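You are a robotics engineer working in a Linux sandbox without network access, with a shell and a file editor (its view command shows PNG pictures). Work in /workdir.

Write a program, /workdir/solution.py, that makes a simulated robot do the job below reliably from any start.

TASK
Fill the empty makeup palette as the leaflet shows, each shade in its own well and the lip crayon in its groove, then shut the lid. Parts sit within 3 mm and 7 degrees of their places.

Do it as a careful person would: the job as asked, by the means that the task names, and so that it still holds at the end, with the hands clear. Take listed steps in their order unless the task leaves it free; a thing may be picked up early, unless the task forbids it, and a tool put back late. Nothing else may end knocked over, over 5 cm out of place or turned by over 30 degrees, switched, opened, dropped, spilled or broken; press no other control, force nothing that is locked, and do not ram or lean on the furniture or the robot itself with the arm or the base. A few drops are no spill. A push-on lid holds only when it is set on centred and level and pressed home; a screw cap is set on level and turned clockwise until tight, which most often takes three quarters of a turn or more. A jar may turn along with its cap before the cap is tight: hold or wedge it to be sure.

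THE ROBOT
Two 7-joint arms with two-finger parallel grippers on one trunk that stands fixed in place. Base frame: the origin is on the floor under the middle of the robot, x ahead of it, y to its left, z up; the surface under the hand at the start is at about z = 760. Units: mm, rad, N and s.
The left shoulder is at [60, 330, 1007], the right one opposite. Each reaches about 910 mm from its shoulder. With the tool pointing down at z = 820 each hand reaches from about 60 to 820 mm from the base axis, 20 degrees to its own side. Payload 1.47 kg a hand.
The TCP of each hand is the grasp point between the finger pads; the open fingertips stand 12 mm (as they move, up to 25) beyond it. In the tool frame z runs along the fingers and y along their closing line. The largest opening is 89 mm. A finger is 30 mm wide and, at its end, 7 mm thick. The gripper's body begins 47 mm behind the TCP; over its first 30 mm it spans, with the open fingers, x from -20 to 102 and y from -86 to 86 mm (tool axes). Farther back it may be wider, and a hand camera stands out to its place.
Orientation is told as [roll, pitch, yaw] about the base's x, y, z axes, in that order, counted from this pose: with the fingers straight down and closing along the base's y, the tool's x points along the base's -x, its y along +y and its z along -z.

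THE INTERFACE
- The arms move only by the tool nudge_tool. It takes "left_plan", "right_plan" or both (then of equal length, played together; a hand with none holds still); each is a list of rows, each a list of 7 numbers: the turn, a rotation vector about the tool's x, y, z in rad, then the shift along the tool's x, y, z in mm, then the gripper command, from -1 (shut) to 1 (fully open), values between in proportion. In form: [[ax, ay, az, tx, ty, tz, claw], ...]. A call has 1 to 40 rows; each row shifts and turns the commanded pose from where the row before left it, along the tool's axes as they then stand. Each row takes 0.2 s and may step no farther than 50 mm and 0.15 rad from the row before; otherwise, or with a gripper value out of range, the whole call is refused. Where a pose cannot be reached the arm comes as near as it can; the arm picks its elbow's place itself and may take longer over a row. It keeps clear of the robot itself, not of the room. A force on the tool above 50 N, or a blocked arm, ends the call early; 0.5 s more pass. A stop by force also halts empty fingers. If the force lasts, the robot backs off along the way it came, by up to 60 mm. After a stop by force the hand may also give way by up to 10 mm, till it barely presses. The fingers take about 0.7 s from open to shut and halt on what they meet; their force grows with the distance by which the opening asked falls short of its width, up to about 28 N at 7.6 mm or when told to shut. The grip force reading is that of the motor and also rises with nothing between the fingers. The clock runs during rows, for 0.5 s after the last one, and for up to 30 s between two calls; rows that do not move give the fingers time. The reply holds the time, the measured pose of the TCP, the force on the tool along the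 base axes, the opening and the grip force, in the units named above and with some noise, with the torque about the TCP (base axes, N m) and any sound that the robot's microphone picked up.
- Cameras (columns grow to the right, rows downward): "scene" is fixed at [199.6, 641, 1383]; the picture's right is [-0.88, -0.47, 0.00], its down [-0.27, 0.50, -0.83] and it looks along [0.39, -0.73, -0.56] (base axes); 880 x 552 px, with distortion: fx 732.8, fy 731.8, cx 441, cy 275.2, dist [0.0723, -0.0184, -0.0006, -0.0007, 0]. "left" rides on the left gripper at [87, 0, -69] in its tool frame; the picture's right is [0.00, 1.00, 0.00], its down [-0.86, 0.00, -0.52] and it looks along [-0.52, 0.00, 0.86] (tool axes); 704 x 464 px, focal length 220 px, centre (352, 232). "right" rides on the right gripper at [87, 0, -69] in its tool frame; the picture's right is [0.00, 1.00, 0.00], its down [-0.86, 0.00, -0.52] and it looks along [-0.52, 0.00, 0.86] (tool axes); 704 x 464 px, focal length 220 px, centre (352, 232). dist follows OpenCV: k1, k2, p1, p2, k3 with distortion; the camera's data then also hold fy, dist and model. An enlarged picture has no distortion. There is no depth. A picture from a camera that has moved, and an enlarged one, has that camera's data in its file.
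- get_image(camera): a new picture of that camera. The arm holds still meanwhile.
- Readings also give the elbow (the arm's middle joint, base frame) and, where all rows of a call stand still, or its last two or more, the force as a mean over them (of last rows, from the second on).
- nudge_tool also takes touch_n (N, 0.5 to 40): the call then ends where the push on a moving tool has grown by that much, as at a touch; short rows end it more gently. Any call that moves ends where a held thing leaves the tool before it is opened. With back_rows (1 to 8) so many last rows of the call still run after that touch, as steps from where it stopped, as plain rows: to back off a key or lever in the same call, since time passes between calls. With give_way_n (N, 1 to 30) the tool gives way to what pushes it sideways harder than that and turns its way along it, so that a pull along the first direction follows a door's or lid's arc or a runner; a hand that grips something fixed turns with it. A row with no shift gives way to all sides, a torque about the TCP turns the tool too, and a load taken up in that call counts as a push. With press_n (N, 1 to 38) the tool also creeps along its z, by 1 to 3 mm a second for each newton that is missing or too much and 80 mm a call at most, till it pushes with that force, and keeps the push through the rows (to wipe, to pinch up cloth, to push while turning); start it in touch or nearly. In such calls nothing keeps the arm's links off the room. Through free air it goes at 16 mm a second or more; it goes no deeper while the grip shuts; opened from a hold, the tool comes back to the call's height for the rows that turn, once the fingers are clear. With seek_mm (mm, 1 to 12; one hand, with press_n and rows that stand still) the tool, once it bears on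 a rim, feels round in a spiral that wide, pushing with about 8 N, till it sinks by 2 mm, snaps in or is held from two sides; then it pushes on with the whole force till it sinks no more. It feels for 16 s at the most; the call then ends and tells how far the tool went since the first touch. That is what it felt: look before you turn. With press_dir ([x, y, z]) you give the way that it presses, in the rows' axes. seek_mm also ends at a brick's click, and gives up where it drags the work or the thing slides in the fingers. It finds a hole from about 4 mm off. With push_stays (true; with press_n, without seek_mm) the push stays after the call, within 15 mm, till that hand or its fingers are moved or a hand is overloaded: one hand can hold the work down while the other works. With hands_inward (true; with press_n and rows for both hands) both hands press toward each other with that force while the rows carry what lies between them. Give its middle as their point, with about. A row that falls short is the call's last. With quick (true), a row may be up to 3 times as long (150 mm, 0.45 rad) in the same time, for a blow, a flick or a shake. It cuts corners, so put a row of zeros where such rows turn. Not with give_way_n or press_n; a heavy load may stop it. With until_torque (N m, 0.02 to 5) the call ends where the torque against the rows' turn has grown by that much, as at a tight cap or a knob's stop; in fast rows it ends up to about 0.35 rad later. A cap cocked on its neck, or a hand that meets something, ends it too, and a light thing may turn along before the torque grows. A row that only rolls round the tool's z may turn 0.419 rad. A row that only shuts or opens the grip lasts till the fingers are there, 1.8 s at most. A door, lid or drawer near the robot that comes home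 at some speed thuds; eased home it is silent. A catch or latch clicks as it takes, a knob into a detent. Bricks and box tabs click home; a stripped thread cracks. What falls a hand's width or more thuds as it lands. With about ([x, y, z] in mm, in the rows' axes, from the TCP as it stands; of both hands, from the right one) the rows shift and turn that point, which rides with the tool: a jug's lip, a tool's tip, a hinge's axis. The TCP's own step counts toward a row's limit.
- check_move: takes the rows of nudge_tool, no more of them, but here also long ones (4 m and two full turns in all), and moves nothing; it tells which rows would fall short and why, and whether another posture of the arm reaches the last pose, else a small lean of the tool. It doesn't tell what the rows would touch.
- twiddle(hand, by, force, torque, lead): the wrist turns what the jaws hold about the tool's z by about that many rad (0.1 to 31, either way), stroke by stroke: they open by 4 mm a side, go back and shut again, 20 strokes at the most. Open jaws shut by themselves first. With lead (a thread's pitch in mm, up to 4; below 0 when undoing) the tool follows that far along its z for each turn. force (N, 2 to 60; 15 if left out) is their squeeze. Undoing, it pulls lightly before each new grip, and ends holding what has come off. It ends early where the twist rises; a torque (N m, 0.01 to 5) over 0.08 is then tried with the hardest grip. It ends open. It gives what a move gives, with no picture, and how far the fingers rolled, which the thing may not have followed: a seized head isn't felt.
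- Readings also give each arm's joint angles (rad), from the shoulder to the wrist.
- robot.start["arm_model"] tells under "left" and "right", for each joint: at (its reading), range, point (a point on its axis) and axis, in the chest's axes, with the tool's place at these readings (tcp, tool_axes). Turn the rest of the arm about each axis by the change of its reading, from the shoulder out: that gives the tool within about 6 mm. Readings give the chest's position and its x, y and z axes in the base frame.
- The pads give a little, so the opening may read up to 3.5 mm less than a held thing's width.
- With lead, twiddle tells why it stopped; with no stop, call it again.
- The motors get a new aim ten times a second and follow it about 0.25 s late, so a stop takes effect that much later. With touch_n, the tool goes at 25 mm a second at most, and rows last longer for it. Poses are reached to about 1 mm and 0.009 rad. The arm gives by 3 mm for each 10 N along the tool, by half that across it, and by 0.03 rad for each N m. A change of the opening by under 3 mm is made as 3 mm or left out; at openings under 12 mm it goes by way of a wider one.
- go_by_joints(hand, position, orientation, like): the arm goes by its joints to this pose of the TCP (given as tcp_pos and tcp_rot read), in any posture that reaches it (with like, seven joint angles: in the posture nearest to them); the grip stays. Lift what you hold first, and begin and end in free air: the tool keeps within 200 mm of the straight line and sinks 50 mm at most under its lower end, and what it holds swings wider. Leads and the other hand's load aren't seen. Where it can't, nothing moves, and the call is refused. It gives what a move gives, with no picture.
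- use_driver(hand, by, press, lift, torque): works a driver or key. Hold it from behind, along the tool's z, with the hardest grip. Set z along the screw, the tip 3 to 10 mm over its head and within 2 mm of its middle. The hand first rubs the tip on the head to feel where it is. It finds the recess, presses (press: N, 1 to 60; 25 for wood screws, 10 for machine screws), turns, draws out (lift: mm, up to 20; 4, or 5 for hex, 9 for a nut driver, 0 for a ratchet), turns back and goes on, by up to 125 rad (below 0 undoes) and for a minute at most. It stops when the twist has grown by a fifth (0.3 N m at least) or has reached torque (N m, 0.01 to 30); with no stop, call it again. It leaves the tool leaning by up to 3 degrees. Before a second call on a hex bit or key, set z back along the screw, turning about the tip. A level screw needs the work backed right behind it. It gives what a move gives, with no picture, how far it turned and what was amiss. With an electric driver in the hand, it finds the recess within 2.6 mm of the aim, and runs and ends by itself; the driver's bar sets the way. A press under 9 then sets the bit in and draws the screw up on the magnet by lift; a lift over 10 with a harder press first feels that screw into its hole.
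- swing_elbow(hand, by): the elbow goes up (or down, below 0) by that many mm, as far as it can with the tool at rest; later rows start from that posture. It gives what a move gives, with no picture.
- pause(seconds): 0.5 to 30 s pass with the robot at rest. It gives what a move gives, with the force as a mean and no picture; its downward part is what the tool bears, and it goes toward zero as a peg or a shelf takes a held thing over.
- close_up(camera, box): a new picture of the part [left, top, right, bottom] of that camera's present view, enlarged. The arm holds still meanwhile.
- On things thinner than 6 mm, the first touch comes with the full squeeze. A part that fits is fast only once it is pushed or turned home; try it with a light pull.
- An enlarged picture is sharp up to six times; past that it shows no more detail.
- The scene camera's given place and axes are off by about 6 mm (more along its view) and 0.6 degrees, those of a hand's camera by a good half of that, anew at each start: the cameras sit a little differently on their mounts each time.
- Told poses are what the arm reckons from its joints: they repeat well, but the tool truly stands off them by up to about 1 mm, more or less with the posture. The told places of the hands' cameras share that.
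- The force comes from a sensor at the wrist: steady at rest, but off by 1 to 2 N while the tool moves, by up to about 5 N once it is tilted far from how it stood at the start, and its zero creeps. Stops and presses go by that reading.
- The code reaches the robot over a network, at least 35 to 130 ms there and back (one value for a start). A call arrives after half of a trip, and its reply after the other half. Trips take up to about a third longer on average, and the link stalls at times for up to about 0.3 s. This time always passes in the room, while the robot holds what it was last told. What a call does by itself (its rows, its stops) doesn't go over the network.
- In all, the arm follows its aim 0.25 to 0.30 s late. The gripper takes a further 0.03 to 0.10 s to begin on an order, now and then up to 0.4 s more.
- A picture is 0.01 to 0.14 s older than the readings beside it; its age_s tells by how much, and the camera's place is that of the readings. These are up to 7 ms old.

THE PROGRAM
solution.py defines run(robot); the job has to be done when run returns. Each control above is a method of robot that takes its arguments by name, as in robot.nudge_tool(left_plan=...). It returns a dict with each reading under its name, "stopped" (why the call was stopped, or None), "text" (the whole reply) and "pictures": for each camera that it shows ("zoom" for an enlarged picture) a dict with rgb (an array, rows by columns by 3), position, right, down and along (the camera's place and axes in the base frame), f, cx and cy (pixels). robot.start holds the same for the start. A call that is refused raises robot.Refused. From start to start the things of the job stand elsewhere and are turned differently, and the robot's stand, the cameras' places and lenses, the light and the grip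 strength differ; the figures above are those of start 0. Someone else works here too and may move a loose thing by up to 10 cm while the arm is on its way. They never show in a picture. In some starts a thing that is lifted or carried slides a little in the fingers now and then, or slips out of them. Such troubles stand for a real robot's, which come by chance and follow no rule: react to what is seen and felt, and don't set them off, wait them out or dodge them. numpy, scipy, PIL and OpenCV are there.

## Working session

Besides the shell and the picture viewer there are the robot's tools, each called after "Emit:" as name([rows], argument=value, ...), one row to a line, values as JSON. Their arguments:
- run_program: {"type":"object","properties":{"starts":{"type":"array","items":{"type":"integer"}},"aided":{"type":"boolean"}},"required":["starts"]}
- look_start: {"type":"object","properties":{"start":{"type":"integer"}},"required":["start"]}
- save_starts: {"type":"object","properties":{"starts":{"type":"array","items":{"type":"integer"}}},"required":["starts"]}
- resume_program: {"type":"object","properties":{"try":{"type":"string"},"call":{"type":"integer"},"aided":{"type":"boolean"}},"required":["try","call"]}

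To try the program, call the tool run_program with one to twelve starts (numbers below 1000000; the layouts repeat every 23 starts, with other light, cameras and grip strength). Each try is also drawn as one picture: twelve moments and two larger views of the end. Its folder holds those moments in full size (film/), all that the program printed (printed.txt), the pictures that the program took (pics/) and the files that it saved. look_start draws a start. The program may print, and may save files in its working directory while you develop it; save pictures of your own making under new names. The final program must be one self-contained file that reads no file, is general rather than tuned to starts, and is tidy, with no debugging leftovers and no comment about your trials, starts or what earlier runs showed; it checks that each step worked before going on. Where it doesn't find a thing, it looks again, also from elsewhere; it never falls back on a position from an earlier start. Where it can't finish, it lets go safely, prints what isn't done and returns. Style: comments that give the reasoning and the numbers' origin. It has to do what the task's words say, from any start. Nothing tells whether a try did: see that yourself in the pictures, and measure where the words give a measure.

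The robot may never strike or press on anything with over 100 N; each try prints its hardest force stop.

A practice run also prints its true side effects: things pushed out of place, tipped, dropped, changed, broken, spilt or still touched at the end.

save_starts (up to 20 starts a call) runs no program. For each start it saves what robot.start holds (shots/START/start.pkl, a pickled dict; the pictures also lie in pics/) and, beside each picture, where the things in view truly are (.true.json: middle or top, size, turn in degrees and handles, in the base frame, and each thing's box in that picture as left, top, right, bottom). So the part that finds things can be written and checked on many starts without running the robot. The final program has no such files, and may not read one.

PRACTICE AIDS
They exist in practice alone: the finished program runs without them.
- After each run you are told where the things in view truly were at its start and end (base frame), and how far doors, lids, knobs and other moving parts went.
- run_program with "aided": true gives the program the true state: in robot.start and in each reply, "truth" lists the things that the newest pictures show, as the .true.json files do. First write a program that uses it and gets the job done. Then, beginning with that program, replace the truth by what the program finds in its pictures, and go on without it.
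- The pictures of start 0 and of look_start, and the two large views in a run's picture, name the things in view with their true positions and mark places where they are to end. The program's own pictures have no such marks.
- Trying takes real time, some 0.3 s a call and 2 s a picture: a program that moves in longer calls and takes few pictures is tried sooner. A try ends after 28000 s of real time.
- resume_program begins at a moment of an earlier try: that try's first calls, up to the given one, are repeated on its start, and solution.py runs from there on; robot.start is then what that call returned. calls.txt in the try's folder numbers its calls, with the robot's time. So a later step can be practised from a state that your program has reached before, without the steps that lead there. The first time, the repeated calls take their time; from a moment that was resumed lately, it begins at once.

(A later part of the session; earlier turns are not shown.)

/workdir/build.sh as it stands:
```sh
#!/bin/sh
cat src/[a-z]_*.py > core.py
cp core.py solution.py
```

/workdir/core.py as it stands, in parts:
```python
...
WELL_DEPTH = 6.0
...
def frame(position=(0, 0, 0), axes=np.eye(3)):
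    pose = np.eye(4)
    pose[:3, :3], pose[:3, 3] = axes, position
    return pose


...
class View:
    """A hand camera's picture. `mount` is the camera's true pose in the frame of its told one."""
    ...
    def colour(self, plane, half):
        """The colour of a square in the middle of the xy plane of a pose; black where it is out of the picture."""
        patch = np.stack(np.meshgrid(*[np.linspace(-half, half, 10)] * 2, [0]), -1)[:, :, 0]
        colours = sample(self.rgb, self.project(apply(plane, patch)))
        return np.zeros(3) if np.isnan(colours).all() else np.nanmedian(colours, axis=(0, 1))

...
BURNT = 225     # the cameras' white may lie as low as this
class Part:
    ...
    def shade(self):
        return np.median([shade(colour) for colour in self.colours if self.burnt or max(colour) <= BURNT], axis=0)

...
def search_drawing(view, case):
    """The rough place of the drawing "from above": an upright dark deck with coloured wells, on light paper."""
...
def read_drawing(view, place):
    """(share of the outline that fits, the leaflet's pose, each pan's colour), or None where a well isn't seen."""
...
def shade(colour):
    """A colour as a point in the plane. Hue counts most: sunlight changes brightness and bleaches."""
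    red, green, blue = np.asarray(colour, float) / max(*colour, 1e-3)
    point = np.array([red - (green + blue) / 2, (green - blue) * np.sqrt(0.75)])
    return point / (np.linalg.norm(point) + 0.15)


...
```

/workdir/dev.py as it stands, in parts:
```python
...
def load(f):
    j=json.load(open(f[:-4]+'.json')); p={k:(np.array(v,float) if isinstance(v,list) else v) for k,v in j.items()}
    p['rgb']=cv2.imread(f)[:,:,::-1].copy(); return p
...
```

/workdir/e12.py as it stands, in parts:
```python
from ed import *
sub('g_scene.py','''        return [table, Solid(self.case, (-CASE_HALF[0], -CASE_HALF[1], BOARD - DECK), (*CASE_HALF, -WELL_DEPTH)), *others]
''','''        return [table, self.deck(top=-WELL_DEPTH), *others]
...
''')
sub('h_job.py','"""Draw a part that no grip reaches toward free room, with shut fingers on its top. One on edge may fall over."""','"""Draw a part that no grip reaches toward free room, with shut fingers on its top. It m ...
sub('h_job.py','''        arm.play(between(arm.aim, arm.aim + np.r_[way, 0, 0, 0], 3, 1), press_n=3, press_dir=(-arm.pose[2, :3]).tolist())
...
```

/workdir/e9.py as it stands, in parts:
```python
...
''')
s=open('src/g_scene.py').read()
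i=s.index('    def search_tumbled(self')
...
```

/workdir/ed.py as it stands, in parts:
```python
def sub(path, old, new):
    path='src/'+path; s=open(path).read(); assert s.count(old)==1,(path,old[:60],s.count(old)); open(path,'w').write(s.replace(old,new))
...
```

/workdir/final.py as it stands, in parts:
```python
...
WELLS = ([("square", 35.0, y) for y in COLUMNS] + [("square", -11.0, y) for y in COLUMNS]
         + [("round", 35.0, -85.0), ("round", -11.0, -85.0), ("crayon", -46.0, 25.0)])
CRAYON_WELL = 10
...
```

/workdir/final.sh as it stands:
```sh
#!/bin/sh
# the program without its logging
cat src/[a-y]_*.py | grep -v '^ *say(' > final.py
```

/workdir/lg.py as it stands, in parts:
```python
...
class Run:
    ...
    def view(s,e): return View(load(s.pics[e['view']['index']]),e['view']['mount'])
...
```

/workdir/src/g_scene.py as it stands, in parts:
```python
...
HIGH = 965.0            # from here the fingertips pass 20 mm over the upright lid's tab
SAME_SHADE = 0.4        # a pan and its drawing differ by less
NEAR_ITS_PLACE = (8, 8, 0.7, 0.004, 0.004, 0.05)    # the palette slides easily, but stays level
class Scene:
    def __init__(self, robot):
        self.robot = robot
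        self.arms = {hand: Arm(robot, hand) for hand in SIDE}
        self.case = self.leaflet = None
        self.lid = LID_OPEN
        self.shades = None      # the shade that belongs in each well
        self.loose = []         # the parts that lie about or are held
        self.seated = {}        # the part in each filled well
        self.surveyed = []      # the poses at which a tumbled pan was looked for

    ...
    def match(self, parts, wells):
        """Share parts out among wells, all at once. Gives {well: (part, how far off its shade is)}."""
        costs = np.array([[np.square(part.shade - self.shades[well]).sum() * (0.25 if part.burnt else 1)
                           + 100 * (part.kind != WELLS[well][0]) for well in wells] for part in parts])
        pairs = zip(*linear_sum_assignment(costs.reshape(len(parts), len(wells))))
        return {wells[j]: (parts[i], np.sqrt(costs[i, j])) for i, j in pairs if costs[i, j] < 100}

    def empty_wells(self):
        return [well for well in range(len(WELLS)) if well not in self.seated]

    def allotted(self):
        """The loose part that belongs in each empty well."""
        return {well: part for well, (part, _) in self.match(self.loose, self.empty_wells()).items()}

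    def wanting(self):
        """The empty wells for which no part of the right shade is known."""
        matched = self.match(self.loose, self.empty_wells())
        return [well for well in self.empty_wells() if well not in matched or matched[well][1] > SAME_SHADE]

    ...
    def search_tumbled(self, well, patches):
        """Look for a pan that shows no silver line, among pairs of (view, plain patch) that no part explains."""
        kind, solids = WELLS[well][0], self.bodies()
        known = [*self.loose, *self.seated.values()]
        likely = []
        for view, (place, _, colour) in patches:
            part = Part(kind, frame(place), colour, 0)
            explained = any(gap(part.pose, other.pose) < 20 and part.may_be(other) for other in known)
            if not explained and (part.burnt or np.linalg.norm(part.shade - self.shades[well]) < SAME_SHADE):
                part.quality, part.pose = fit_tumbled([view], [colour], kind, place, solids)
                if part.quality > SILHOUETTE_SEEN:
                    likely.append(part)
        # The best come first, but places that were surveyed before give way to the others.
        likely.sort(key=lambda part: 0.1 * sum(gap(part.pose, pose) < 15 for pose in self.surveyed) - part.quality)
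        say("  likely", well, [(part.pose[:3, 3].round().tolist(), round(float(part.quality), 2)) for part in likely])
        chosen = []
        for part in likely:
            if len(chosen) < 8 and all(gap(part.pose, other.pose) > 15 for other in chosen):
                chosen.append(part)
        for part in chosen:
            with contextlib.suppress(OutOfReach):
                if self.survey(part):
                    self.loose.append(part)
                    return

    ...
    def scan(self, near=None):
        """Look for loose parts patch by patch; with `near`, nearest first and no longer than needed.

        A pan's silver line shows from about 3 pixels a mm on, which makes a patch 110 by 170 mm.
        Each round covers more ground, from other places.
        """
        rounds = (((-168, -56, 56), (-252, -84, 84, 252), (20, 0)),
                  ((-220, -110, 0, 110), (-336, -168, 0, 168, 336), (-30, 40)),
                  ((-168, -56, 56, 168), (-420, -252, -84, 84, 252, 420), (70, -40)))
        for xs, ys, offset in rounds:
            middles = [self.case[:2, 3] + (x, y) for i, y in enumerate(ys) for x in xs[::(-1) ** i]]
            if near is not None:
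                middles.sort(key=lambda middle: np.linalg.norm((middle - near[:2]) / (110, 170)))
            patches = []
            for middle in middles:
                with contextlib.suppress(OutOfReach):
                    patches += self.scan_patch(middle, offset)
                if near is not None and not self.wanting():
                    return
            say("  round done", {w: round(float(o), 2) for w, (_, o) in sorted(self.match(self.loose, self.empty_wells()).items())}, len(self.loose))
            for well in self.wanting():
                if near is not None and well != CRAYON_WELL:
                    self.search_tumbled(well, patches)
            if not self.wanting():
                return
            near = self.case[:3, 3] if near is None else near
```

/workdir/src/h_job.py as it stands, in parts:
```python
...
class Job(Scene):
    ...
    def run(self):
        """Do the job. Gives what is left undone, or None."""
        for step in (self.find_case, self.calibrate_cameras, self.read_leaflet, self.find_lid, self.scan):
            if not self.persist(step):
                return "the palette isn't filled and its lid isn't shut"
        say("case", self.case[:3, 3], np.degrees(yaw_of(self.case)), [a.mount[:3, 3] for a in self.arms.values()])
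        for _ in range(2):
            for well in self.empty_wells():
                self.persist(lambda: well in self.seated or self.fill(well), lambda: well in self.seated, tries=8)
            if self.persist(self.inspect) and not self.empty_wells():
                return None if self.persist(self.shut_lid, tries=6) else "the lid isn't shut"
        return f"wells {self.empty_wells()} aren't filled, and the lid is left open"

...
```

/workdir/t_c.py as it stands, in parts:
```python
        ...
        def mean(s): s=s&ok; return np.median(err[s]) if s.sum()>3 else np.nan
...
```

View /workdir/t_73.png

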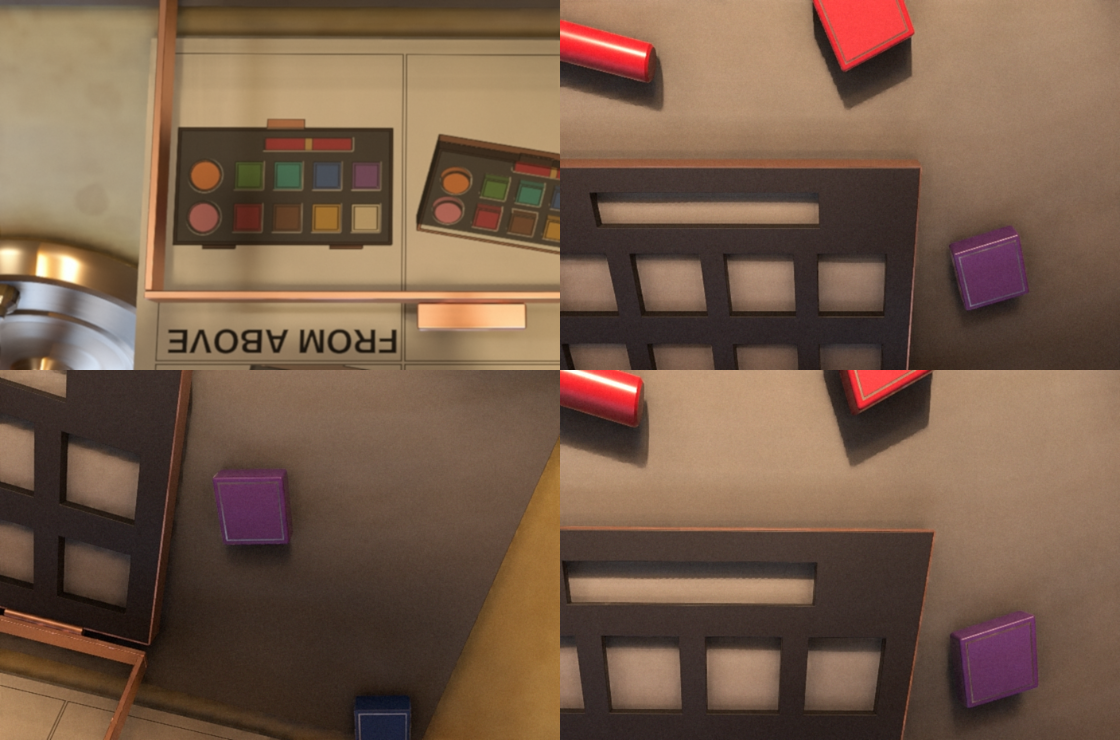

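```bash
cd /workdir && cat > e13.py <<'EOF'
from ed import *
sub('g_scene.py','SAME_SHADE = 0.4        # a pan and its drawing differ by less','SAME_SHADE = 0.4        # in white light, a pan and its drawing differ by less')
sub('g_scene.py','''        self.shades = None      # the shade that belongs in each well
''','''        self.shades = None      # the shade that belongs in each well,
        self.slack = np.full(len(WELLS), SAME_SHADE)    # and how far from that its part may look
''')
sub('g_scene.py','matched[well][1] > SAME_SHADE]','matched[well][1] > self.slack[well]]')
sub('g_scene.py','np.linalg.norm(part.shade - self.shades[well]) < SAME_SHADE):','np.linalg.norm(part.shade - self.shades[well]) < self.slack[well]):')
sub('g_scene.py','''                if near is not None and well != CRAYON_WELL:
''','''                if near is not None and well != CRAYON_WELL and well not in self.allotted():
''')
s=open('src/g_scene.py').read()
s+='''
    def find_parts(self):
        """The first search. It tells how far the light shifts each pan's shade, which later ones allow for."""
        self.scan()
        for well, (_, off) in self.match(self.loose, self.empty_wells()).items():
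            self.slack[well] = max(SAME_SHADE, off + 0.15)
'''
open('src/g_scene.py','w').write(s)
sub('h_job.py','self.find_lid, self.scan):','self.find_lid, self.find_parts):')
EOF
python3 e13.py && ./build.sh && python3 names.py; ./final.sh; awk 'length>120 {print FILENAME": "FNR": "length": "$0}' final.py; grep -v "tumbled\|  likely" runs/059_start102/say.txt | cut -c1-150 | head -16; echo; grep -B6 -A6 "  drag " runs/059_start104/say.txt | cut -c1-150
```

```text
unused []
  calibrated 1.08
  leaflet 0.94 [147.93 -76.08  41.98]
  lid seen 120.09 0.8
  round done {1: 0.07, 2: 0.13, 3: 0.03, 4: 0.1, 5: 0.06, 6: 0.08, 7: 0.09, 9: 0.07, 10: 0.0} 9
case [587.69  29.71 780.  ] 0.05 [array([-0.94, -0.04,  6.86]), array([ 0.51,  0.78, -4.53])]
well 0 [405.47  58.74 768.64] [0.08 0.21] True 139.5 137.1
  direct 1.63 left 42.0
  take left [405.15  59.24 769.37] change [-0.49 -0.13  0.8 ] [-0.63  0.55 -0.11] 3.0
  held [-0.43 -0.7  -0.39] [ 0.18 -0.11  0.05] 2.71
TROUBLE seen close up, the pan is of another shade
DROP square False [425.1  68.1 818.4] 0.0 156.5
TROUBLE dropped on purpose
  lid seen 120.32 0.81
  round done {1: 0.15, 2: 0.13, 3: 0.05, 4: 0.1, 5: 0.06, 6: 0.08, 7: 0.09, 8: 0.22, 9: 0.07, 10: 0.0} 10
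well 0 [476.08  92.46 773.25] [0.21 0.18] True 320.6 323.7
  direct inf None None

  direct 4.28 right 42.0
  take right [ 663.34 -257.1   772.84] change [0.92 0.04 0.52] [-1.14 -0.22  0.15] 2.98
DROP square True [ 676.7 -200.7  834.3] 0.0 114.3
TROUBLE dropped on purpose
  lid seen 120.09 0.81
well 0 [ 669.25 -207.99  773.29] [ 0.17 -0.05] False 100.9 123.5
  drag [ 669.34 -208.    780.29] [  0.04 -30.     0.  ] right [ 669.34 -208.    801.55   -3.14    0.     -0.  ] 120.0
  dragged [ 1.02  1.   -0.25] [0.2, 0.9, 3.3]
  lid seen 119.63 0.82
well 0 [ 669.31 -238.38  772.59] [ 0.17 -0.05] False 100.9 155.7
  direct 4.35 right 42.0
  take right [ 669.08 -238.08  773.  ] change [ 0.38 -0.04  0.4 ] [-0.82  0.57 -0.12] 3.0
  held [ 0.26  0.14 -0.16] [ 1.07  0.15 -0.13] 2.77
```

```bash
cd /workdir && ./build.sh && cat x_drop.py >> solution.py && python3 -m py_compile solution.py && rm -rf runs/059_start101/pics
```

```text
(no output)
```

Emit:
run_program(starts=[101,105,106], aided=true)

```text
start 101: the program ran to its end; ended at 1014 s after 620 calls; force stops 0; side effects: none; picture: runs/060_start101/film.png
truly, at the start (base frame, mm): refill case middle [637.0, 80.0, 773.0], turned -90.0 degrees; eyeshadow refill middle [548.0, -205.0, 770.0], turned 48.0 degrees; eyeshadow refill middle [494.0, 318.0, 773.0], turned -99.0 degrees; eyeshadow refill middle [584.0, -95.0, 773.0], turned -29.0 degrees; eyeshadow refill middle [518.0, 171.0, 773.0], turned -65.0 degrees; eyeshadow refill middle [620.0, 232.0, 773.0], turned 18.0 degrees; eyeshadow refill middle [719.0, 323.0, 773.0], turned -162.0 degrees; eyeshadow refill middle [464.0, 62.0, 772.0], turned 104.0 degrees; eyeshadow refill middle [694.0, -180.0, 773.0], turned 31.0 degrees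; blush refill middle [462.0, 243.0, 772.0], turned 42.0 degrees; blush refill middle [462.0, -101.0, 772.0], turned 144.0 degrees; lip crayon middle [524.0, 43.0, 773.0], turned 77.0 degrees; project board middle [602.0, 80.0, 765.0], turned -90.0 degrees; refill case lid middle [746.0, 80.0, 833.0], turned to 120.0 degrees (shut 0.0, open 120.0)
truly, at the end (base frame, mm): refill case middle [637.0, 79.0, 773.0], turned -90.0 degrees; eyeshadow refill middle [673.0, 167.0, 781.0], turned 89.0 degrees; eyeshadow refill middle [672.0, 125.0, 781.0], turned 180.0 degrees; eyeshadow refill middle [673.0, 83.0, 781.0], turned -90.0 degrees; eyeshadow refill middle [672.0, 41.0, 781.0], turned -90.0 degrees; eyeshadow refill middle [627.0, 167.0, 781.0], turned 0.0 degrees; eyeshadow refill middle [626.0, 126.0, 781.0], turned 180.0 degrees; eyeshadow refill middle [626.0, 84.0, 781.0], turned 90.0 degrees; eyeshadow refill middle [626.0, 41.0, 781.0], turned 0.0 degrees; blush refill middle [672.0, -6.0, 781.0], turned -153.0 degrees; blush refill middle [627.0, -5.0, 781.0], turned 146.0 degrees; lip crayon middle [591.0, 105.0, 781.0], turned 90.0 degrees; bangle middle [688.0, 516.0, 765.0], turned -69.0 degrees
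truly, parts that move: refill case lid turns from 0 (shut) to 120 (open) degrees: 120 at the start, -0 to 120 on the way, -0 at the end; mirror light knob turns from 0 (shut) to 120 (open) degrees: 0 at the start, 0 to 0 on the way, 0 at the end; mirror head turns from 0 (shut) to 180 (open) degrees: 0 at the start, 0 to 0 on the way, 0 at the end

start 105: the program ran to its end; ended at 2016 s after 1223 calls; force stops 0; side effects: none; picture: runs/060_start105/film.png
truly, at the start (base frame, mm): refill case middle [679.0, -63.0, 773.0], turned -89.0 degrees; eyeshadow refill middle [522.0, -265.0, 773.0], turned 104.0 degrees; eyeshadow refill middle [578.0, 116.0, 773.0], turned -162.0 degrees; eyeshadow refill middle [731.0, -232.0, 773.0], turned -147.0 degrees; eyeshadow refill middle [756.0, 179.0, 773.0], turned -67.0 degrees; eyeshadow refill middle [773.0, -318.0, 773.0], turned 140.0 degrees; eyeshadow refill middle [531.0, 35.0, 773.0], turned 176.0 degrees; eyeshadow refill middle [688.0, 178.0, 773.0], turned 7.0 degrees; eyeshadow refill middle [573.0, -290.0, 773.0], turned 161.0 degrees; blush refill middle [603.0, 219.0, 770.0], turned -112.0 degrees; blush refill middle [679.0, -249.0, 773.0], turned 92.0 degrees; lip crayon middle [568.0, -88.0, 773.0], turned -49.0 degrees; project board middle [644.0, -63.0, 765.0], turned -89.0 degrees; bangle middle [687.0, 348.0, 765.0], turned -92.0 degrees; refill case lid middle [788.0, -61.0, 833.0], turned to 120.0 degrees (shut 0.0, open 120.0)
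truly, at the end (base frame, mm): refill case middle [680.0, -63.0, 773.0], turned -89.0 degrees; eyeshadow refill middle [714.0, 26.0, 781.0], turned 91.0 degrees; eyeshadow refill middle [714.0, -16.0, 781.0], turned -179.0 degrees; eyeshadow refill middle [714.0, -58.0, 781.0], turned -89.0 degrees; eyeshadow refill middle [715.0, -100.0, 781.0], turned -179.0 degrees; eyeshadow refill middle [667.0, 26.0, 781.0], turned -179.0 degrees; eyeshadow refill middle [668.0, -17.0, 781.0], turned -179.0 degrees; eyeshadow refill middle [669.0, -59.0, 781.0], turned 1.0 degrees; eyeshadow refill middle [669.0, -101.0, 781.0], turned -179.0 degrees; blush refill middle [716.0, -147.0, 781.0], turned -110.0 degrees; blush refill middle [670.0, -148.0, 781.0], turned 92.0 degrees; lip crayon middle [632.0, -39.0, 781.0], turned -89.0 degrees; bangle middle [687.0, 348.0, 765.0], turned -92.0 degrees
truly, parts that move: refill case lid turns from 0 (shut) to 120 (open) degrees: 120 at the start, -0 to 120 on the way, -0 at the end; mirror light knob turns from 0 (shut) to 120 (open) degrees: 0 at the start, 0 to 0 on the way, 0 at the end; silver hair clip arm turns from 0 (shut) to 24 (open) degrees: -0 at the start, -0 to -0 on the way, -0 at the end; mirror head turns from 0 (shut) to 180 (open) degrees: 0 at the start, 0 to 0 on the way, 0 at the end; palette lid turns from 0 (shut) to 135 (open) degrees: -0 at the start, -0 to -0 on the way, -0 at the end

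start 106: the program ran to its end; ended at 1243 s after 752 calls; force stops 0; side effects: none; picture: runs/060_start106/film.png
truly, at the start (base frame, mm): refill case middle [637.0, 80.0, 773.0], turned -90.0 degrees; eyeshadow refill middle [477.0, -154.0, 773.0], turned -153.0 degrees; eyeshadow refill middle [692.0, 248.0, 773.0], turned -90.0 degrees; eyeshadow refill middle [686.0, -159.0, 773.0], turned -103.0 degrees; eyeshadow refill middle [503.0, 292.0, 773.0], turned 138.0 degrees; eyeshadow refill middle [725.0, -209.0, 767.0], turned 12.0 degrees; eyeshadow refill middle [501.0, 234.0, 773.0], turned 146.0 degrees; eyeshadow refill middle [565.0, 245.0, 773.0], turned -143.0 degrees; eyeshadow refill middle [535.0, -157.0, 773.0], turned -96.0 degrees; blush refill middle [630.0, 252.0, 773.0], turned 135.0 degrees; blush refill middle [477.0, -22.0, 773.0], turned -82.0 degrees; lip crayon middle [497.0, 80.0, 773.0], turned -90.0 degrees; project board middle [602.0, 80.0, 765.0], turned -90.0 degrees
truly, at the end (base frame, mm): refill case middle [636.0, 80.0, 773.0], turned -90.0 degrees; eyeshadow refill middle [672.0, 168.0, 781.0], turned 179.0 degrees; eyeshadow refill middle [671.0, 126.0, 781.0], turned -90.0 degrees; eyeshadow refill middle [671.0, 84.0, 781.0], turned -90.0 degrees; eyeshadow refill middle [671.0, 41.0, 781.0], turned 90.0 degrees; eyeshadow refill middle [626.0, 168.0, 781.0], turned 0.0 degrees; eyeshadow refill middle [626.0, 126.0, 781.0], turned 180.0 degrees; eyeshadow refill middle [625.0, 83.0, 781.0], turned 179.0 degrees; eyeshadow refill middle [625.0, 41.0, 781.0], turned -91.0 degrees; blush refill middle [670.0, -6.0, 781.0], turned 120.0 degrees; blush refill middle [624.0, -5.0, 781.0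], turned -82.0 degrees; lip crayon middle [591.0, 104.0, 781.0], turned -90.0 degrees; bangle middle [661.0, 462.0, 765.0], turned -60.0 degrees
truly, parts that move: refill case lid turns from 0 (shut) to 120 (open) degrees: 120 at the start, -0 to 120 on the way, -0 at the end; mirror light knob turns from 0 (shut) to 120 (open) degrees: 0 at the start, 0 to 0 on the way, 0 at the end; mirror head turns from 0 (shut) to 180 (open) degrees: 0 at the start, 0 to 0 on the way, 0 at the end
```

```bash
cd /workdir; ./final.sh && cp final.py solution.py; for d in runs/060*; do echo "== $d"; grep "DROP\|TROUBLE\|tumbled\|roll\|not there\|drag " $d/say.txt | grep -v "on purpose" | cut -c1-60 | awk '{ if ($1=="roll") print "  roll",$2; else if ($1=="tumbled") print "  t",$2; else if ($1=="drag") print " drag"; else if ($1=="DROP") print " DROP",$2; else print }' | tr '\n' ';' | cut -c1-800; echo; tail -3 $d/printed.txt; done
```

```text
== runs/060_start101
 DROP square;TROUBLE seen close up, the pan is of another shade;TROUBLE seen close up, the pan is of another shade; DROP square; DROP square;  t 0.72;  roll 1; DROP square;  not there; DROP square;

== runs/060_start105
 DROP square;  t 0.48;  t 0.5;  t 0.46;  t 0.51;  t 0.46;  t 0.51;  t 0.49;  t 0.51;  t 0.46;  t 0.51;  t 0.43;  t 0.49;  t 0.47;  t 0.45;  t 0.33;  t 0.34;  t 0.5;  t 0.44;  t 0.26;  t 0.28;  t 0.29;  t 0.28;  t 0.49;  t 0.46;  t 0.46;  t 0.65;  roll 1; DROP square;  t 0.34; DROP square;  t 0.8;  roll 2;  roll 1;  roll 0; DROP square; DROP square;  not there;TROUBLE the left arm was stopped in row 7 (left hand): the h;

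== runs/060_start106
 DROP square;  t 0.72; drag;  t 0.69; drag;  t 0.78;  roll 1; DROP square;  t 0.8;  roll 1; DROP square;  t 0.79;  roll 1;  roll 0; DROP square;  t 0.77;  roll 1;  roll 0; DROP square;
```

```bash
cd /workdir && grep "^well\|round done\|TROUBLE\|DROP" runs/060_start101/say.txt | cut -c1-130 | head -20; cat > t_101b.py <<'EOF'
from lg import *
r=Run('060_start101'); n=0
for e in r.log:
    if e['what']=='part' and e['result'] is not None and n<26:
        p,q,c=e['result']; n+=1
        print(e['by'].split('/')[0][:9],e['view']['hand'],p[:3,3].round(),c.round(),shade(c))
EOF
python3 t_101b.py
```

```text
  round done {0: 0.19, 1: 0.05, 2: 0.12, 3: 0.03, 4: 0.37, 5: 0.11, 6: 0.18, 7: 0.12, 8: 0.12, 9: 0.06, 10: 0.0} 11
well 0 [ 547.6  -204.63  770.91] [ 0.19 -0.02] False 72.0 59.0
DROP square True [ 575.3 -128.7  832.9] 0.0 87.3
TROUBLE dropped on purpose
well 0 [ 561.06 -127.57  773.1 ] [ 0.19 -0.02] False 96.2 106.3
TROUBLE seen close up, the pan is of another shade
well 0 [ 562.25 -127.98  773.44] [ 0.23 -0.03] False 150.4 155.8
TROUBLE seen close up, the pan is of another shade
DROP square False [605.1 -13.6 826.9] 0.0 182.7
TROUBLE dropped on purpose
well 0 [493.71 318.11 772.2 ] [0.32 0.12] True 207.1 211.9
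DROP square False [537.8 -40.1 820.8] 0.0 231.9
TROUBLE dropped on purpose
  round done {1: 0.12, 2: 0.12, 3: 0.02, 4: 0.39, 5: 0.11, 6: 0.18, 7: 0.12, 8: 0.11, 9: 0.05, 10: 0.0} 10
well 0 [540.09  -0.82 774.26] [0.19 0.04] False 346.8 349.6
DROP square False [489.1 -32.6 818.1] 0.0 380.3
TROUBLE dropped on purpose
well 0 [497.61 -37.88 773.09] [0.19 0.03] False 403.0 417.1
well 0 [527.06 -79.01 773.16] [0.17 0.03] False 441.6 446.2
DROP square False [599.9  46.  830.8] 0.0 466.8
take left [ 549. -204.  770.] [224. 178. 142.] [0.61 0.3 ]
take left [ 562. -127.  773.] [214. 167. 127.] [0.63 0.32]
measure_o left [671. 170. 802.] [100.  76.  58.] [0.64 0.3 ]
look_at right [ 562. -128.  773.] [192. 164. 136.] [0.54 0.32]
take left [ 564. -128.  773.] [189. 147. 113.] [0.63 0.31]
measure_o left [671. 171. 801.] [103.  82.  65.] [0.61 0.3 ]
take left [626.  58. 787.] [189. 147. 110.] [0.63 0.33]
look_at right [498. -38. 773.] [199. 171. 132.] [0.54 0.38]
take left [528. -78. 773.] [251. 197. 146.] [0.62 0.34]
take left [494. 318. 774.] [118.  76.  23.] [0.69 0.46]
measure_o left [673. 128. 803.] [118.  71.  27.] [0.72 0.39]
check_sea right [672. 126. 781.] [148.  94.  30.] [0.69 0.44]
take left [587. -91. 772.] [69. 38. 26.] [0.76 0.21]
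measure_o left [670.  86. 804.] [62. 34. 26.] [0.76 0.17]
check_sea right [673.  84. 781.] [82. 47. 32.] [0.75 0.23]
take left [519. 172. 773.] [254.  69.  70.] [ 0.83 -0.  ]
measure_o left [672.  43. 802.] [98. 27. 31.] [ 0.82 -0.04]
check_sea right [672.  42. 781.] [116.  29.  32.] [ 0.83 -0.02]
take left [620. 233. 773.] [96. 50. 84.] [ 0.51 -0.54]
measure_o left [626. 169. 802.] [26.  9. 15.] [ 0.74 -0.29]
check_sea left [627. 169. 780.] [120.  60. 105.] [ 0.52 -0.54]
take left [719. 324. 773.] [30. 35. 58.] [-0.48 -0.58]
measure_o left [629. 126. 803.] [43. 49. 81.] [-0.46 -0.59]
check_sea right [626. 127. 781.] [ 52.  68. 114.] [-0.53 -0.55]
take left [465.  62. 772.] [114. 234. 188.] [-0.69  0.28]
measure_o left [625.  84. 803.] [49. 96. 85.] [-0.72  0.17]
```

```bash
cd /workdir && cat > t_wb.py <<'EOF'
from lg import *
import os
out=[]
seen_starts=set()
for d in sorted(glob.glob('runs/0[3-6]*'),reverse=True):
    st=d.split('start')[1]
    if st in seen_starts or not os.path.exists(d+'/dump.pkl') or not os.path.isdir(d+'/pics'): continue
    try:
        r=Run(d[5:]+''); 
        if r.dir!=d: continue
        e=[e for e in r.log if e['what']=='lid'][0]; case=e['case']; k=e['view']['index']
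        mounts={x['view']['hand']:x['view']['mount'] for x in r.log if x['view']}
        a,b=(View(load(r.pics[i]),mounts['right']) for i in (k-2,k-1))
        cols=read_drawing(b,search_drawing(a,case))[2]
        floors={'left':[],'right':[]}
        for x in r.log:
            if x['what']=='case' and x['by'].startswith('calibrate') and x['result'] is not None:
                v=r.view(x)
                floors[x['view']['hand']]+=[v.colour(x['result']@frame((wx,wy,-WELL_DEPTH)),8) for _,wx,wy in WELLS[:10]]
        if not floors['left']: continue
        parts=[]
        for x in r.log:
            if x['what']=='part' and x['kind']!='crayon': break
            if x['what']=='search':
                for kind,p,q,c in x['result']:
                    m=[P for P in parts if np.linalg.norm(P['p']-p[:2,3])<14]
                    if m: m[0]['c'].append((x['view']['hand'],c))
                    else: parts.append(dict(p=p[:2,3],kind=kind,c=[(x['view']['hand'],c)]))
        out.append(dict(d=d,cols=cols,floors=floors,parts=parts)); seen_starts.add(st)
    except Exception as ex: pass
pickle.dump(out,open('wb.pkl','wb')); print(len(out))
EOF
timeout 570 python3 t_wb.py 2>&1 | tail -3
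cat > t_wb2.py <<'EOF'
from lg import *
D=pickle.load(open('wb.pkl','rb'))
def test(R,white):
    P=[]
    for p in R['parts']:
        raw=np.array([c for _,c in p['c']]); burnt=raw.max(1).min()>BURNT
        P.append((p['kind'],burnt,np.median([shade(c/white[h]) for h,c in p['c'] if burnt or max(c)<=BURNT],axis=0)))
    S=[shade(c) for c in R['cols']]
    C=np.array([[np.square(s-S[w]).sum()*(0.25 if b else 1)+100*(k!=WELLS[w][0]) for w in range(10)] for k,b,s in P])
    i,j=linear_sum_assignment(C); best=C[i,j].sum(); second=1e9
    for a,b in zip(i,j):
        C2=C.copy(); C2[a,b]=1e3; u,v=linear_sum_assignment(C2); second=min(second,C2[u,v].sum())
    return tuple(j),second-best,max(np.linalg.norm(P[a][2]-S[b]) for a,b in zip(i,j) if not P[a][1]),sum(p[1] for p in P)
rows=[]
for R in D:
    if len(R['parts'])!=10: continue
    W={h:np.median([c/c.mean() for c in f],axis=0) for h,f in R['floors'].items()}
    a=test(R,{h:np.ones(3) for h in W}); b=test(R,W); c=test(R,{h:W[h]**0.6 for h in W})
    rows.append((a[1],b[1],c[1],a[2],b[2],c[2]))
    print(R['d'][9:],W['left'],W['right'],'burnt',a[3],'same' if a[0]==b[0] else 'DIFF',np.array(rows[-1]))
rows=np.array(rows); print('median',np.median(rows,0),'min',rows.min(0),'max',rows.max(0))
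EOF
python3 t_wb2.py | cut -c1-120
```

```text
36
start106 [1.18 0.98 0.84] [1.16 0.98 0.85] burnt 1 same [0.05 0.05 0.06 0.19 0.3  0.18]
start105 [1.17 0.98 0.85] [1.16 0.98 0.85] burnt 1 same [0.13 0.19 0.16 0.19 0.19 0.15]
start101 [1.23 0.96 0.8 ] [1.17 0.99 0.84] burnt 4 same [0.02 0.06 0.06 0.37 0.37 0.26]
start116 [1.1  0.99 0.9 ] [1.14 0.98 0.88] burnt 0 same [0.14 0.17 0.16 0.18 0.55 0.17]
start110 [1.13 1.   0.87] [1.16 0.98 0.85] burnt 3 same [0.02 0.05 0.03 0.19 0.18 0.1 ]
start104 [1.15 0.99 0.86] [1.16 0.99 0.85] burnt 0 same [0.09 0.12 0.11 0.31 0.44 0.17]
start103 [1.2  0.96 0.84] [1.16 0.97 0.86] burnt 3 same [0.01 0.09 0.09 0.27 0.24 0.16]
start102 [1.17 0.98 0.85] [1.17 0.98 0.83] burnt 4 DIFF [0.01 0.05 0.03 0.15 0.33 0.23]
start64 [1.12 0.98 0.9 ] [1.14 0.98 0.87] burnt 1 same [0.07 0.07 0.07 0.18 0.3  0.21]
start87 [1.15 0.98 0.86] [1.18 0.98 0.84] burnt 3 same [0.02 0.05 0.03 0.24 0.22 0.13]
start81 [1.13 0.98 0.89] [1.15 0.97 0.87] burnt 0 same [0.09 0.1  0.1  0.28 0.46 0.17]
start79 [1.16 0.98 0.85] [1.17 0.98 0.85] burnt 3 DIFF [0.01 0.12 0.04 0.14 0.32 0.22]
start70 [1.13 0.97 0.89] [1.15 0.99 0.86] burnt 0 same [0.12 0.18 0.16 0.18 0.47 0.13]
start88 [1.18 0.98 0.83] [1.13 1.   0.88] burnt 1 same [0.1  0.17 0.14 0.26 0.28 0.21]
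start76 [1.19 0.97 0.84] [1.16 0.97 0.86] burnt 3 same [0.09 0.13 0.13 0.16 0.22 0.13]
start82 [1.14 0.99 0.87] [1.19 0.98 0.83] burnt 1 same [0.1  0.17 0.13 0.17 0.28 0.19]
start73 [1.23 0.95 0.82] [1.16 0.97 0.87] burnt 3 same [0.02 0.05 0.03 0.21 0.24 0.16]
start63 [1.15 0.98 0.87] [1.13 0.98 0.89] burnt 1 same [0.04 0.13 0.12 0.21 0.3  0.22]
start59 [1.16 0.98 0.85] [1.15 0.99 0.86] burnt 3 same [0.06 0.13 0.12 0.15 0.24 0.16]
start58 [1.15 0.97 0.87] [1.19 0.97 0.84] burnt 0 same [0.09 0.11 0.1  0.36 0.47 0.17]
start57 [1.17 0.97 0.85] [1.19 0.96 0.84] burnt 1 same [0.1  0.17 0.15 0.29 0.35 0.19]
start54 [1.15 0.97 0.86] [1.19 0.97 0.84] burnt 1 same [0.11 0.15 0.13 0.25 0.22 0.13]
start52 [1.15 0.98 0.87] [1.12 0.97 0.9 ] burnt 1 same [0.09 0.11 0.11 0.22 0.2  0.14]
start50 [1.19 0.95 0.85] [1.16 0.98 0.86] burnt 2 same [0.01 0.09 0.07 0.22 0.24 0.15]
start47 [1.14 0.98 0.87] [1.16 0.98 0.86] burnt 0 same [0.12 0.17 0.15 0.18 0.46 0.13]
start42 [1.14 0.99 0.87] [1.16 0.99 0.85] burnt 1 same [0.1  0.16 0.14 0.19 0.29 0.2 ]
start36 [1.16 0.97 0.87] [1.17 0.97 0.85] burnt 1 same [0.14 0.2  0.17 0.18 0.2  0.12]
start27 [1.14 0.96 0.89] [1.14 0.97 0.88] burnt 2 same [0.02 0.09 0.08 0.2  0.21 0.14]
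start24 [1.16 0.97 0.86] [1.17 0.98 0.85] burnt 0 same [0.11 0.16 0.14 0.21 0.41 0.13]
start22 [1.15 0.98 0.86] [1.17 0.98 0.84] burnt 1 same [0.1  0.14 0.13 0.3  0.8  0.29]
start21 [1.14 1.   0.86] [1.17 0.98 0.85] burnt 1 same [0.05 0.06 0.05 0.2  0.36 0.25]
start20 [1.09 1.   0.91] [1.16 0.99 0.86] burnt 0 same [0.14 0.17 0.15 0.2  0.7  0.26]
start19 [1.17 0.98 0.85] [1.16 0.97 0.87] burnt 2 same [0.05 0.07 0.06 0.27 0.29 0.2 ]
start18 [1.15 0.97 0.87] [1.16 0.98 0.86] burnt 1 same [0.08 0.09 0.08 0.2  0.2  0.13]
start17 [1.2  0.97 0.83] [1.16 0.98 0.86] burnt 2 same [0.01 0.15 0.1  0.25 0.25 0.17]
median [0.09 0.12 0.11 0.2  0.29 0.17] min [0.01 0.05 0.03 0.14 0.18 0.1 ] max [0.14 0.2  0.17 0.37 0.8  0.29]
```

```bash
cd /workdir; ls; ./final.sh && cp final.py solution.py; wc -l solution.py; awk 'length>120' final.py | head; python3 -c "import ast;ast.parse(open('solution.py').read())"
```

```text
__pycache__
base_exp.py
build.sh
cal.pkl
colours.pkl
core.py
dev.py
e1.py
e10.py
e11.py
e12.py
e13.py
e2.py
e3.py
e4.py
e5.py
e6.py
e7.py
e8.py
e9.py
ed.py
final.py
final.sh
final_v55.py
geofit.py
lg.py
mk_res2.py
mk_resume.py
mk_rows.py
mont.py
names.py
picat.py
pics
runs
sd.sh
shots
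show.py
solution.py
src
src_v51
src_v54
st.sh
start0
t1.py
t_101.py
t_101b.py
t_73.png
t_73.py
t_76.png
t_76.py
t_a.py
t_b.py
t_c.py
t_case.py
t_col.py
t_cr.py
t_cr2.py
t_d.py
t_dump.py
t_e.py
t_es.py
t_f.py
t_fp.py
t_fp.txt
t_g.py
t_h.py
t_i.py
t_j.py
t_k.py
t_l.py
t_leaf.py
t_leaf0.py
t_lid.py
t_line.py
t_m.py
t_n.py
t_o.py
t_p.py
t_pan.py
t_plan.py
t_q.py
t_r.py
t_route.py
t_s.py
t_search.py
t_tu.png
t_tu.py
t_tv.py
t_tv_true.txt
t_tw.py
t_u.py
t_v.py
t_w.py
t_wb.py
t_wb2.py
t_x.py
truth.py
v
wb.pkl
x_drop.py
x_gather.py
2123 solution.py
```

Emit:
run_program(starts=[200])

```text
start 200: the program ran to its end; ended at 577 s after 376 calls; force stops 0; side effects: none; picture: runs/061_start200/film.png
truly, at the start (base frame, mm): refill case middle [587.0, 30.0, 773.0], turned -90.0 degrees; eyeshadow refill middle [593.0, -132.0, 773.0], turned -170.0 degrees; eyeshadow refill middle [494.0, 229.0, 773.0], turned 143.0 degrees; eyeshadow refill middle [516.0, -209.0, 773.0], turned -11.0 degrees; eyeshadow refill middle [529.0, 315.0, 770.0], turned -56.0 degrees; eyeshadow refill middle [439.0, -57.0, 773.0], turned 160.0 degrees; eyeshadow refill middle [647.0, 281.0, 773.0], turned -46.0 degrees; eyeshadow refill middle [487.0, 14.0, 773.0], turned -88.0 degrees; eyeshadow refill middle [533.0, -150.0, 773.0], turned 58.0 degrees; blush refill middle [425.0, 277.0, 773.0], turned -52.0 degrees; blush refill middle [435.0, -195.0, 773.0], turned -22.0 degrees; lip crayon middle [452.0, 104.0, 773.0], turned -40.0 degrees; project board middle [552.0, 30.0, 765.0], turned -90.0 degrees; bangle middle [589.0, 425.0, 765.0], turned -77.0 degrees; refill case lid middle [696.0, 30.0, 833.0], turned to 120.0 degrees (shut 0.0, open 120.0)
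truly, at the end (base frame, mm): refill case middle [587.0, 30.0, 773.0], turned -90.0 degrees; eyeshadow refill middle [622.0, 118.0, 781.0], turned -180.0 degrees; eyeshadow refill middle [622.0, 75.0, 781.0], turned 90.0 degrees; eyeshadow refill middle [622.0, 33.0, 781.0], turned 0.0 degrees; eyeshadow refill middle [623.0, -8.0, 781.0], turned -90.0 degrees; eyeshadow refill middle [576.0, 117.0, 781.0], turned 180.0 degrees; eyeshadow refill middle [577.0, 75.0, 781.0], turned -90.0 degrees; eyeshadow refill middle [576.0, 33.0, 781.0], turned -90.0 degrees; eyeshadow refill middle [577.0, -8.0, 781.0], turned 90.0 degrees; blush refill middle [623.0, -55.0, 781.0], turned -67.0 degrees; blush refill middle [577.0, -56.0, 781.0], turned -23.0 degrees; lip crayon middle [542.0, 54.0, 781.0], turned -90.0 degrees; bangle middle [589.0, 425.0, 765.0], turned -77.0 degrees; swatch card middle [715.0, -410.0, 760.0], turned -84.0 degrees; palette lid middle [745.0, -515.0, 771.0], turned to -0.0 degrees (shut 0.0, open 135.0); brush washing bowl middle [766.0, 415.0, 789.0], turned 10.0 degrees
truly, parts that move: refill case lid turns from 0 (shut) to 120 (open) degrees: 120 at the start, -0 to 120 on the way, -0 at the end; palette lid turns from 0 (shut) to 135 (open) degrees: -0 at the start, -0 to -0 on the way, -0 at the end; mirror light knob turns from 0 (shut) to 120 (open) degrees: 0 at the start, 0 to 0 on the way, 0 at the end
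```

View /workdir/runs/061_start200/film.png

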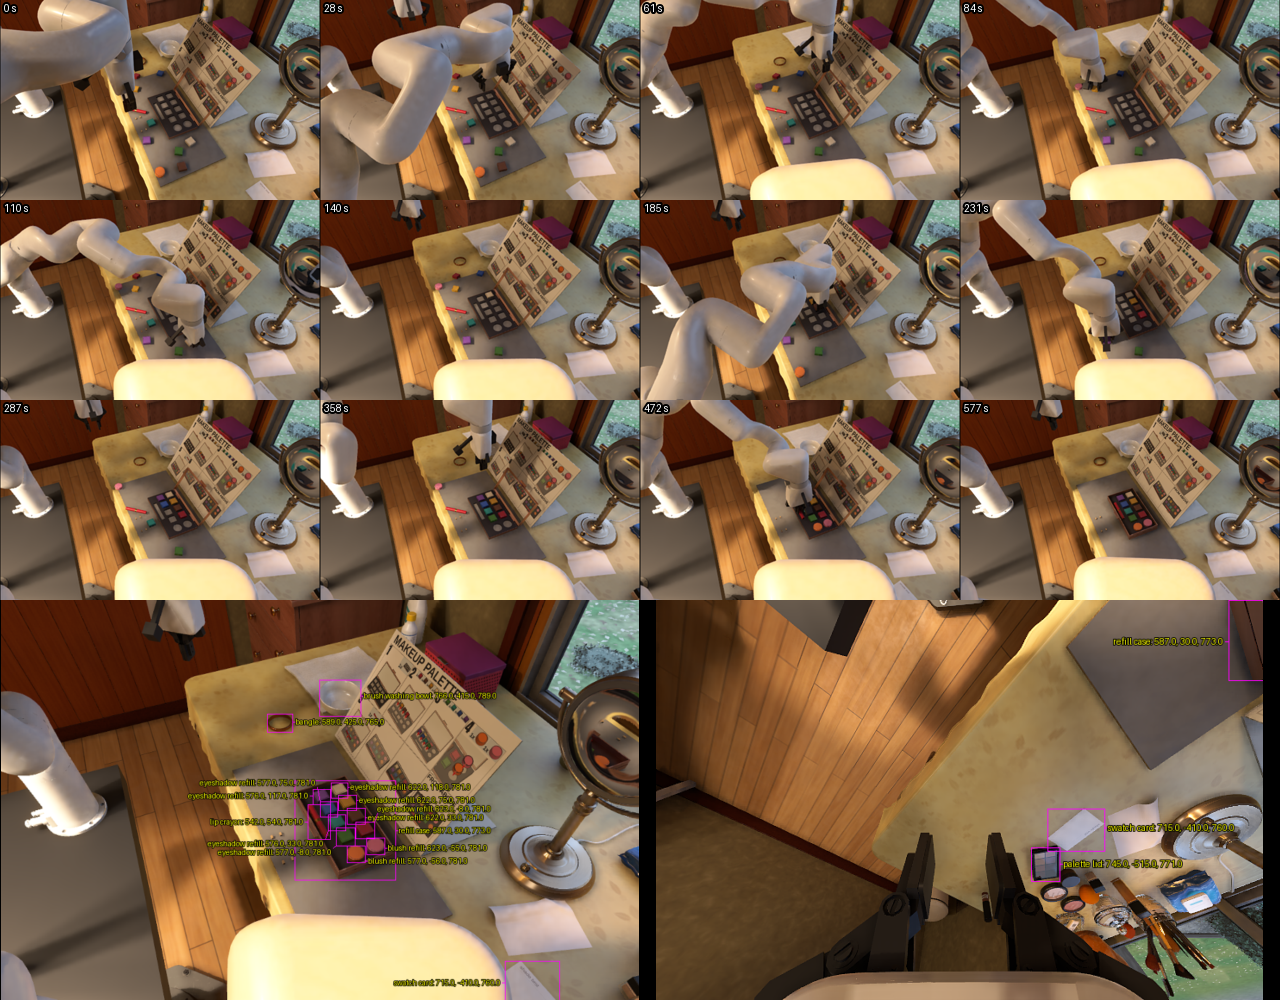

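```bash
cd /workdir; cat runs/061_start200/printed.txt; ls runs/061_start200
```

```text
calls.txt
film
film.png
pics
printed.txt
solution.py
```

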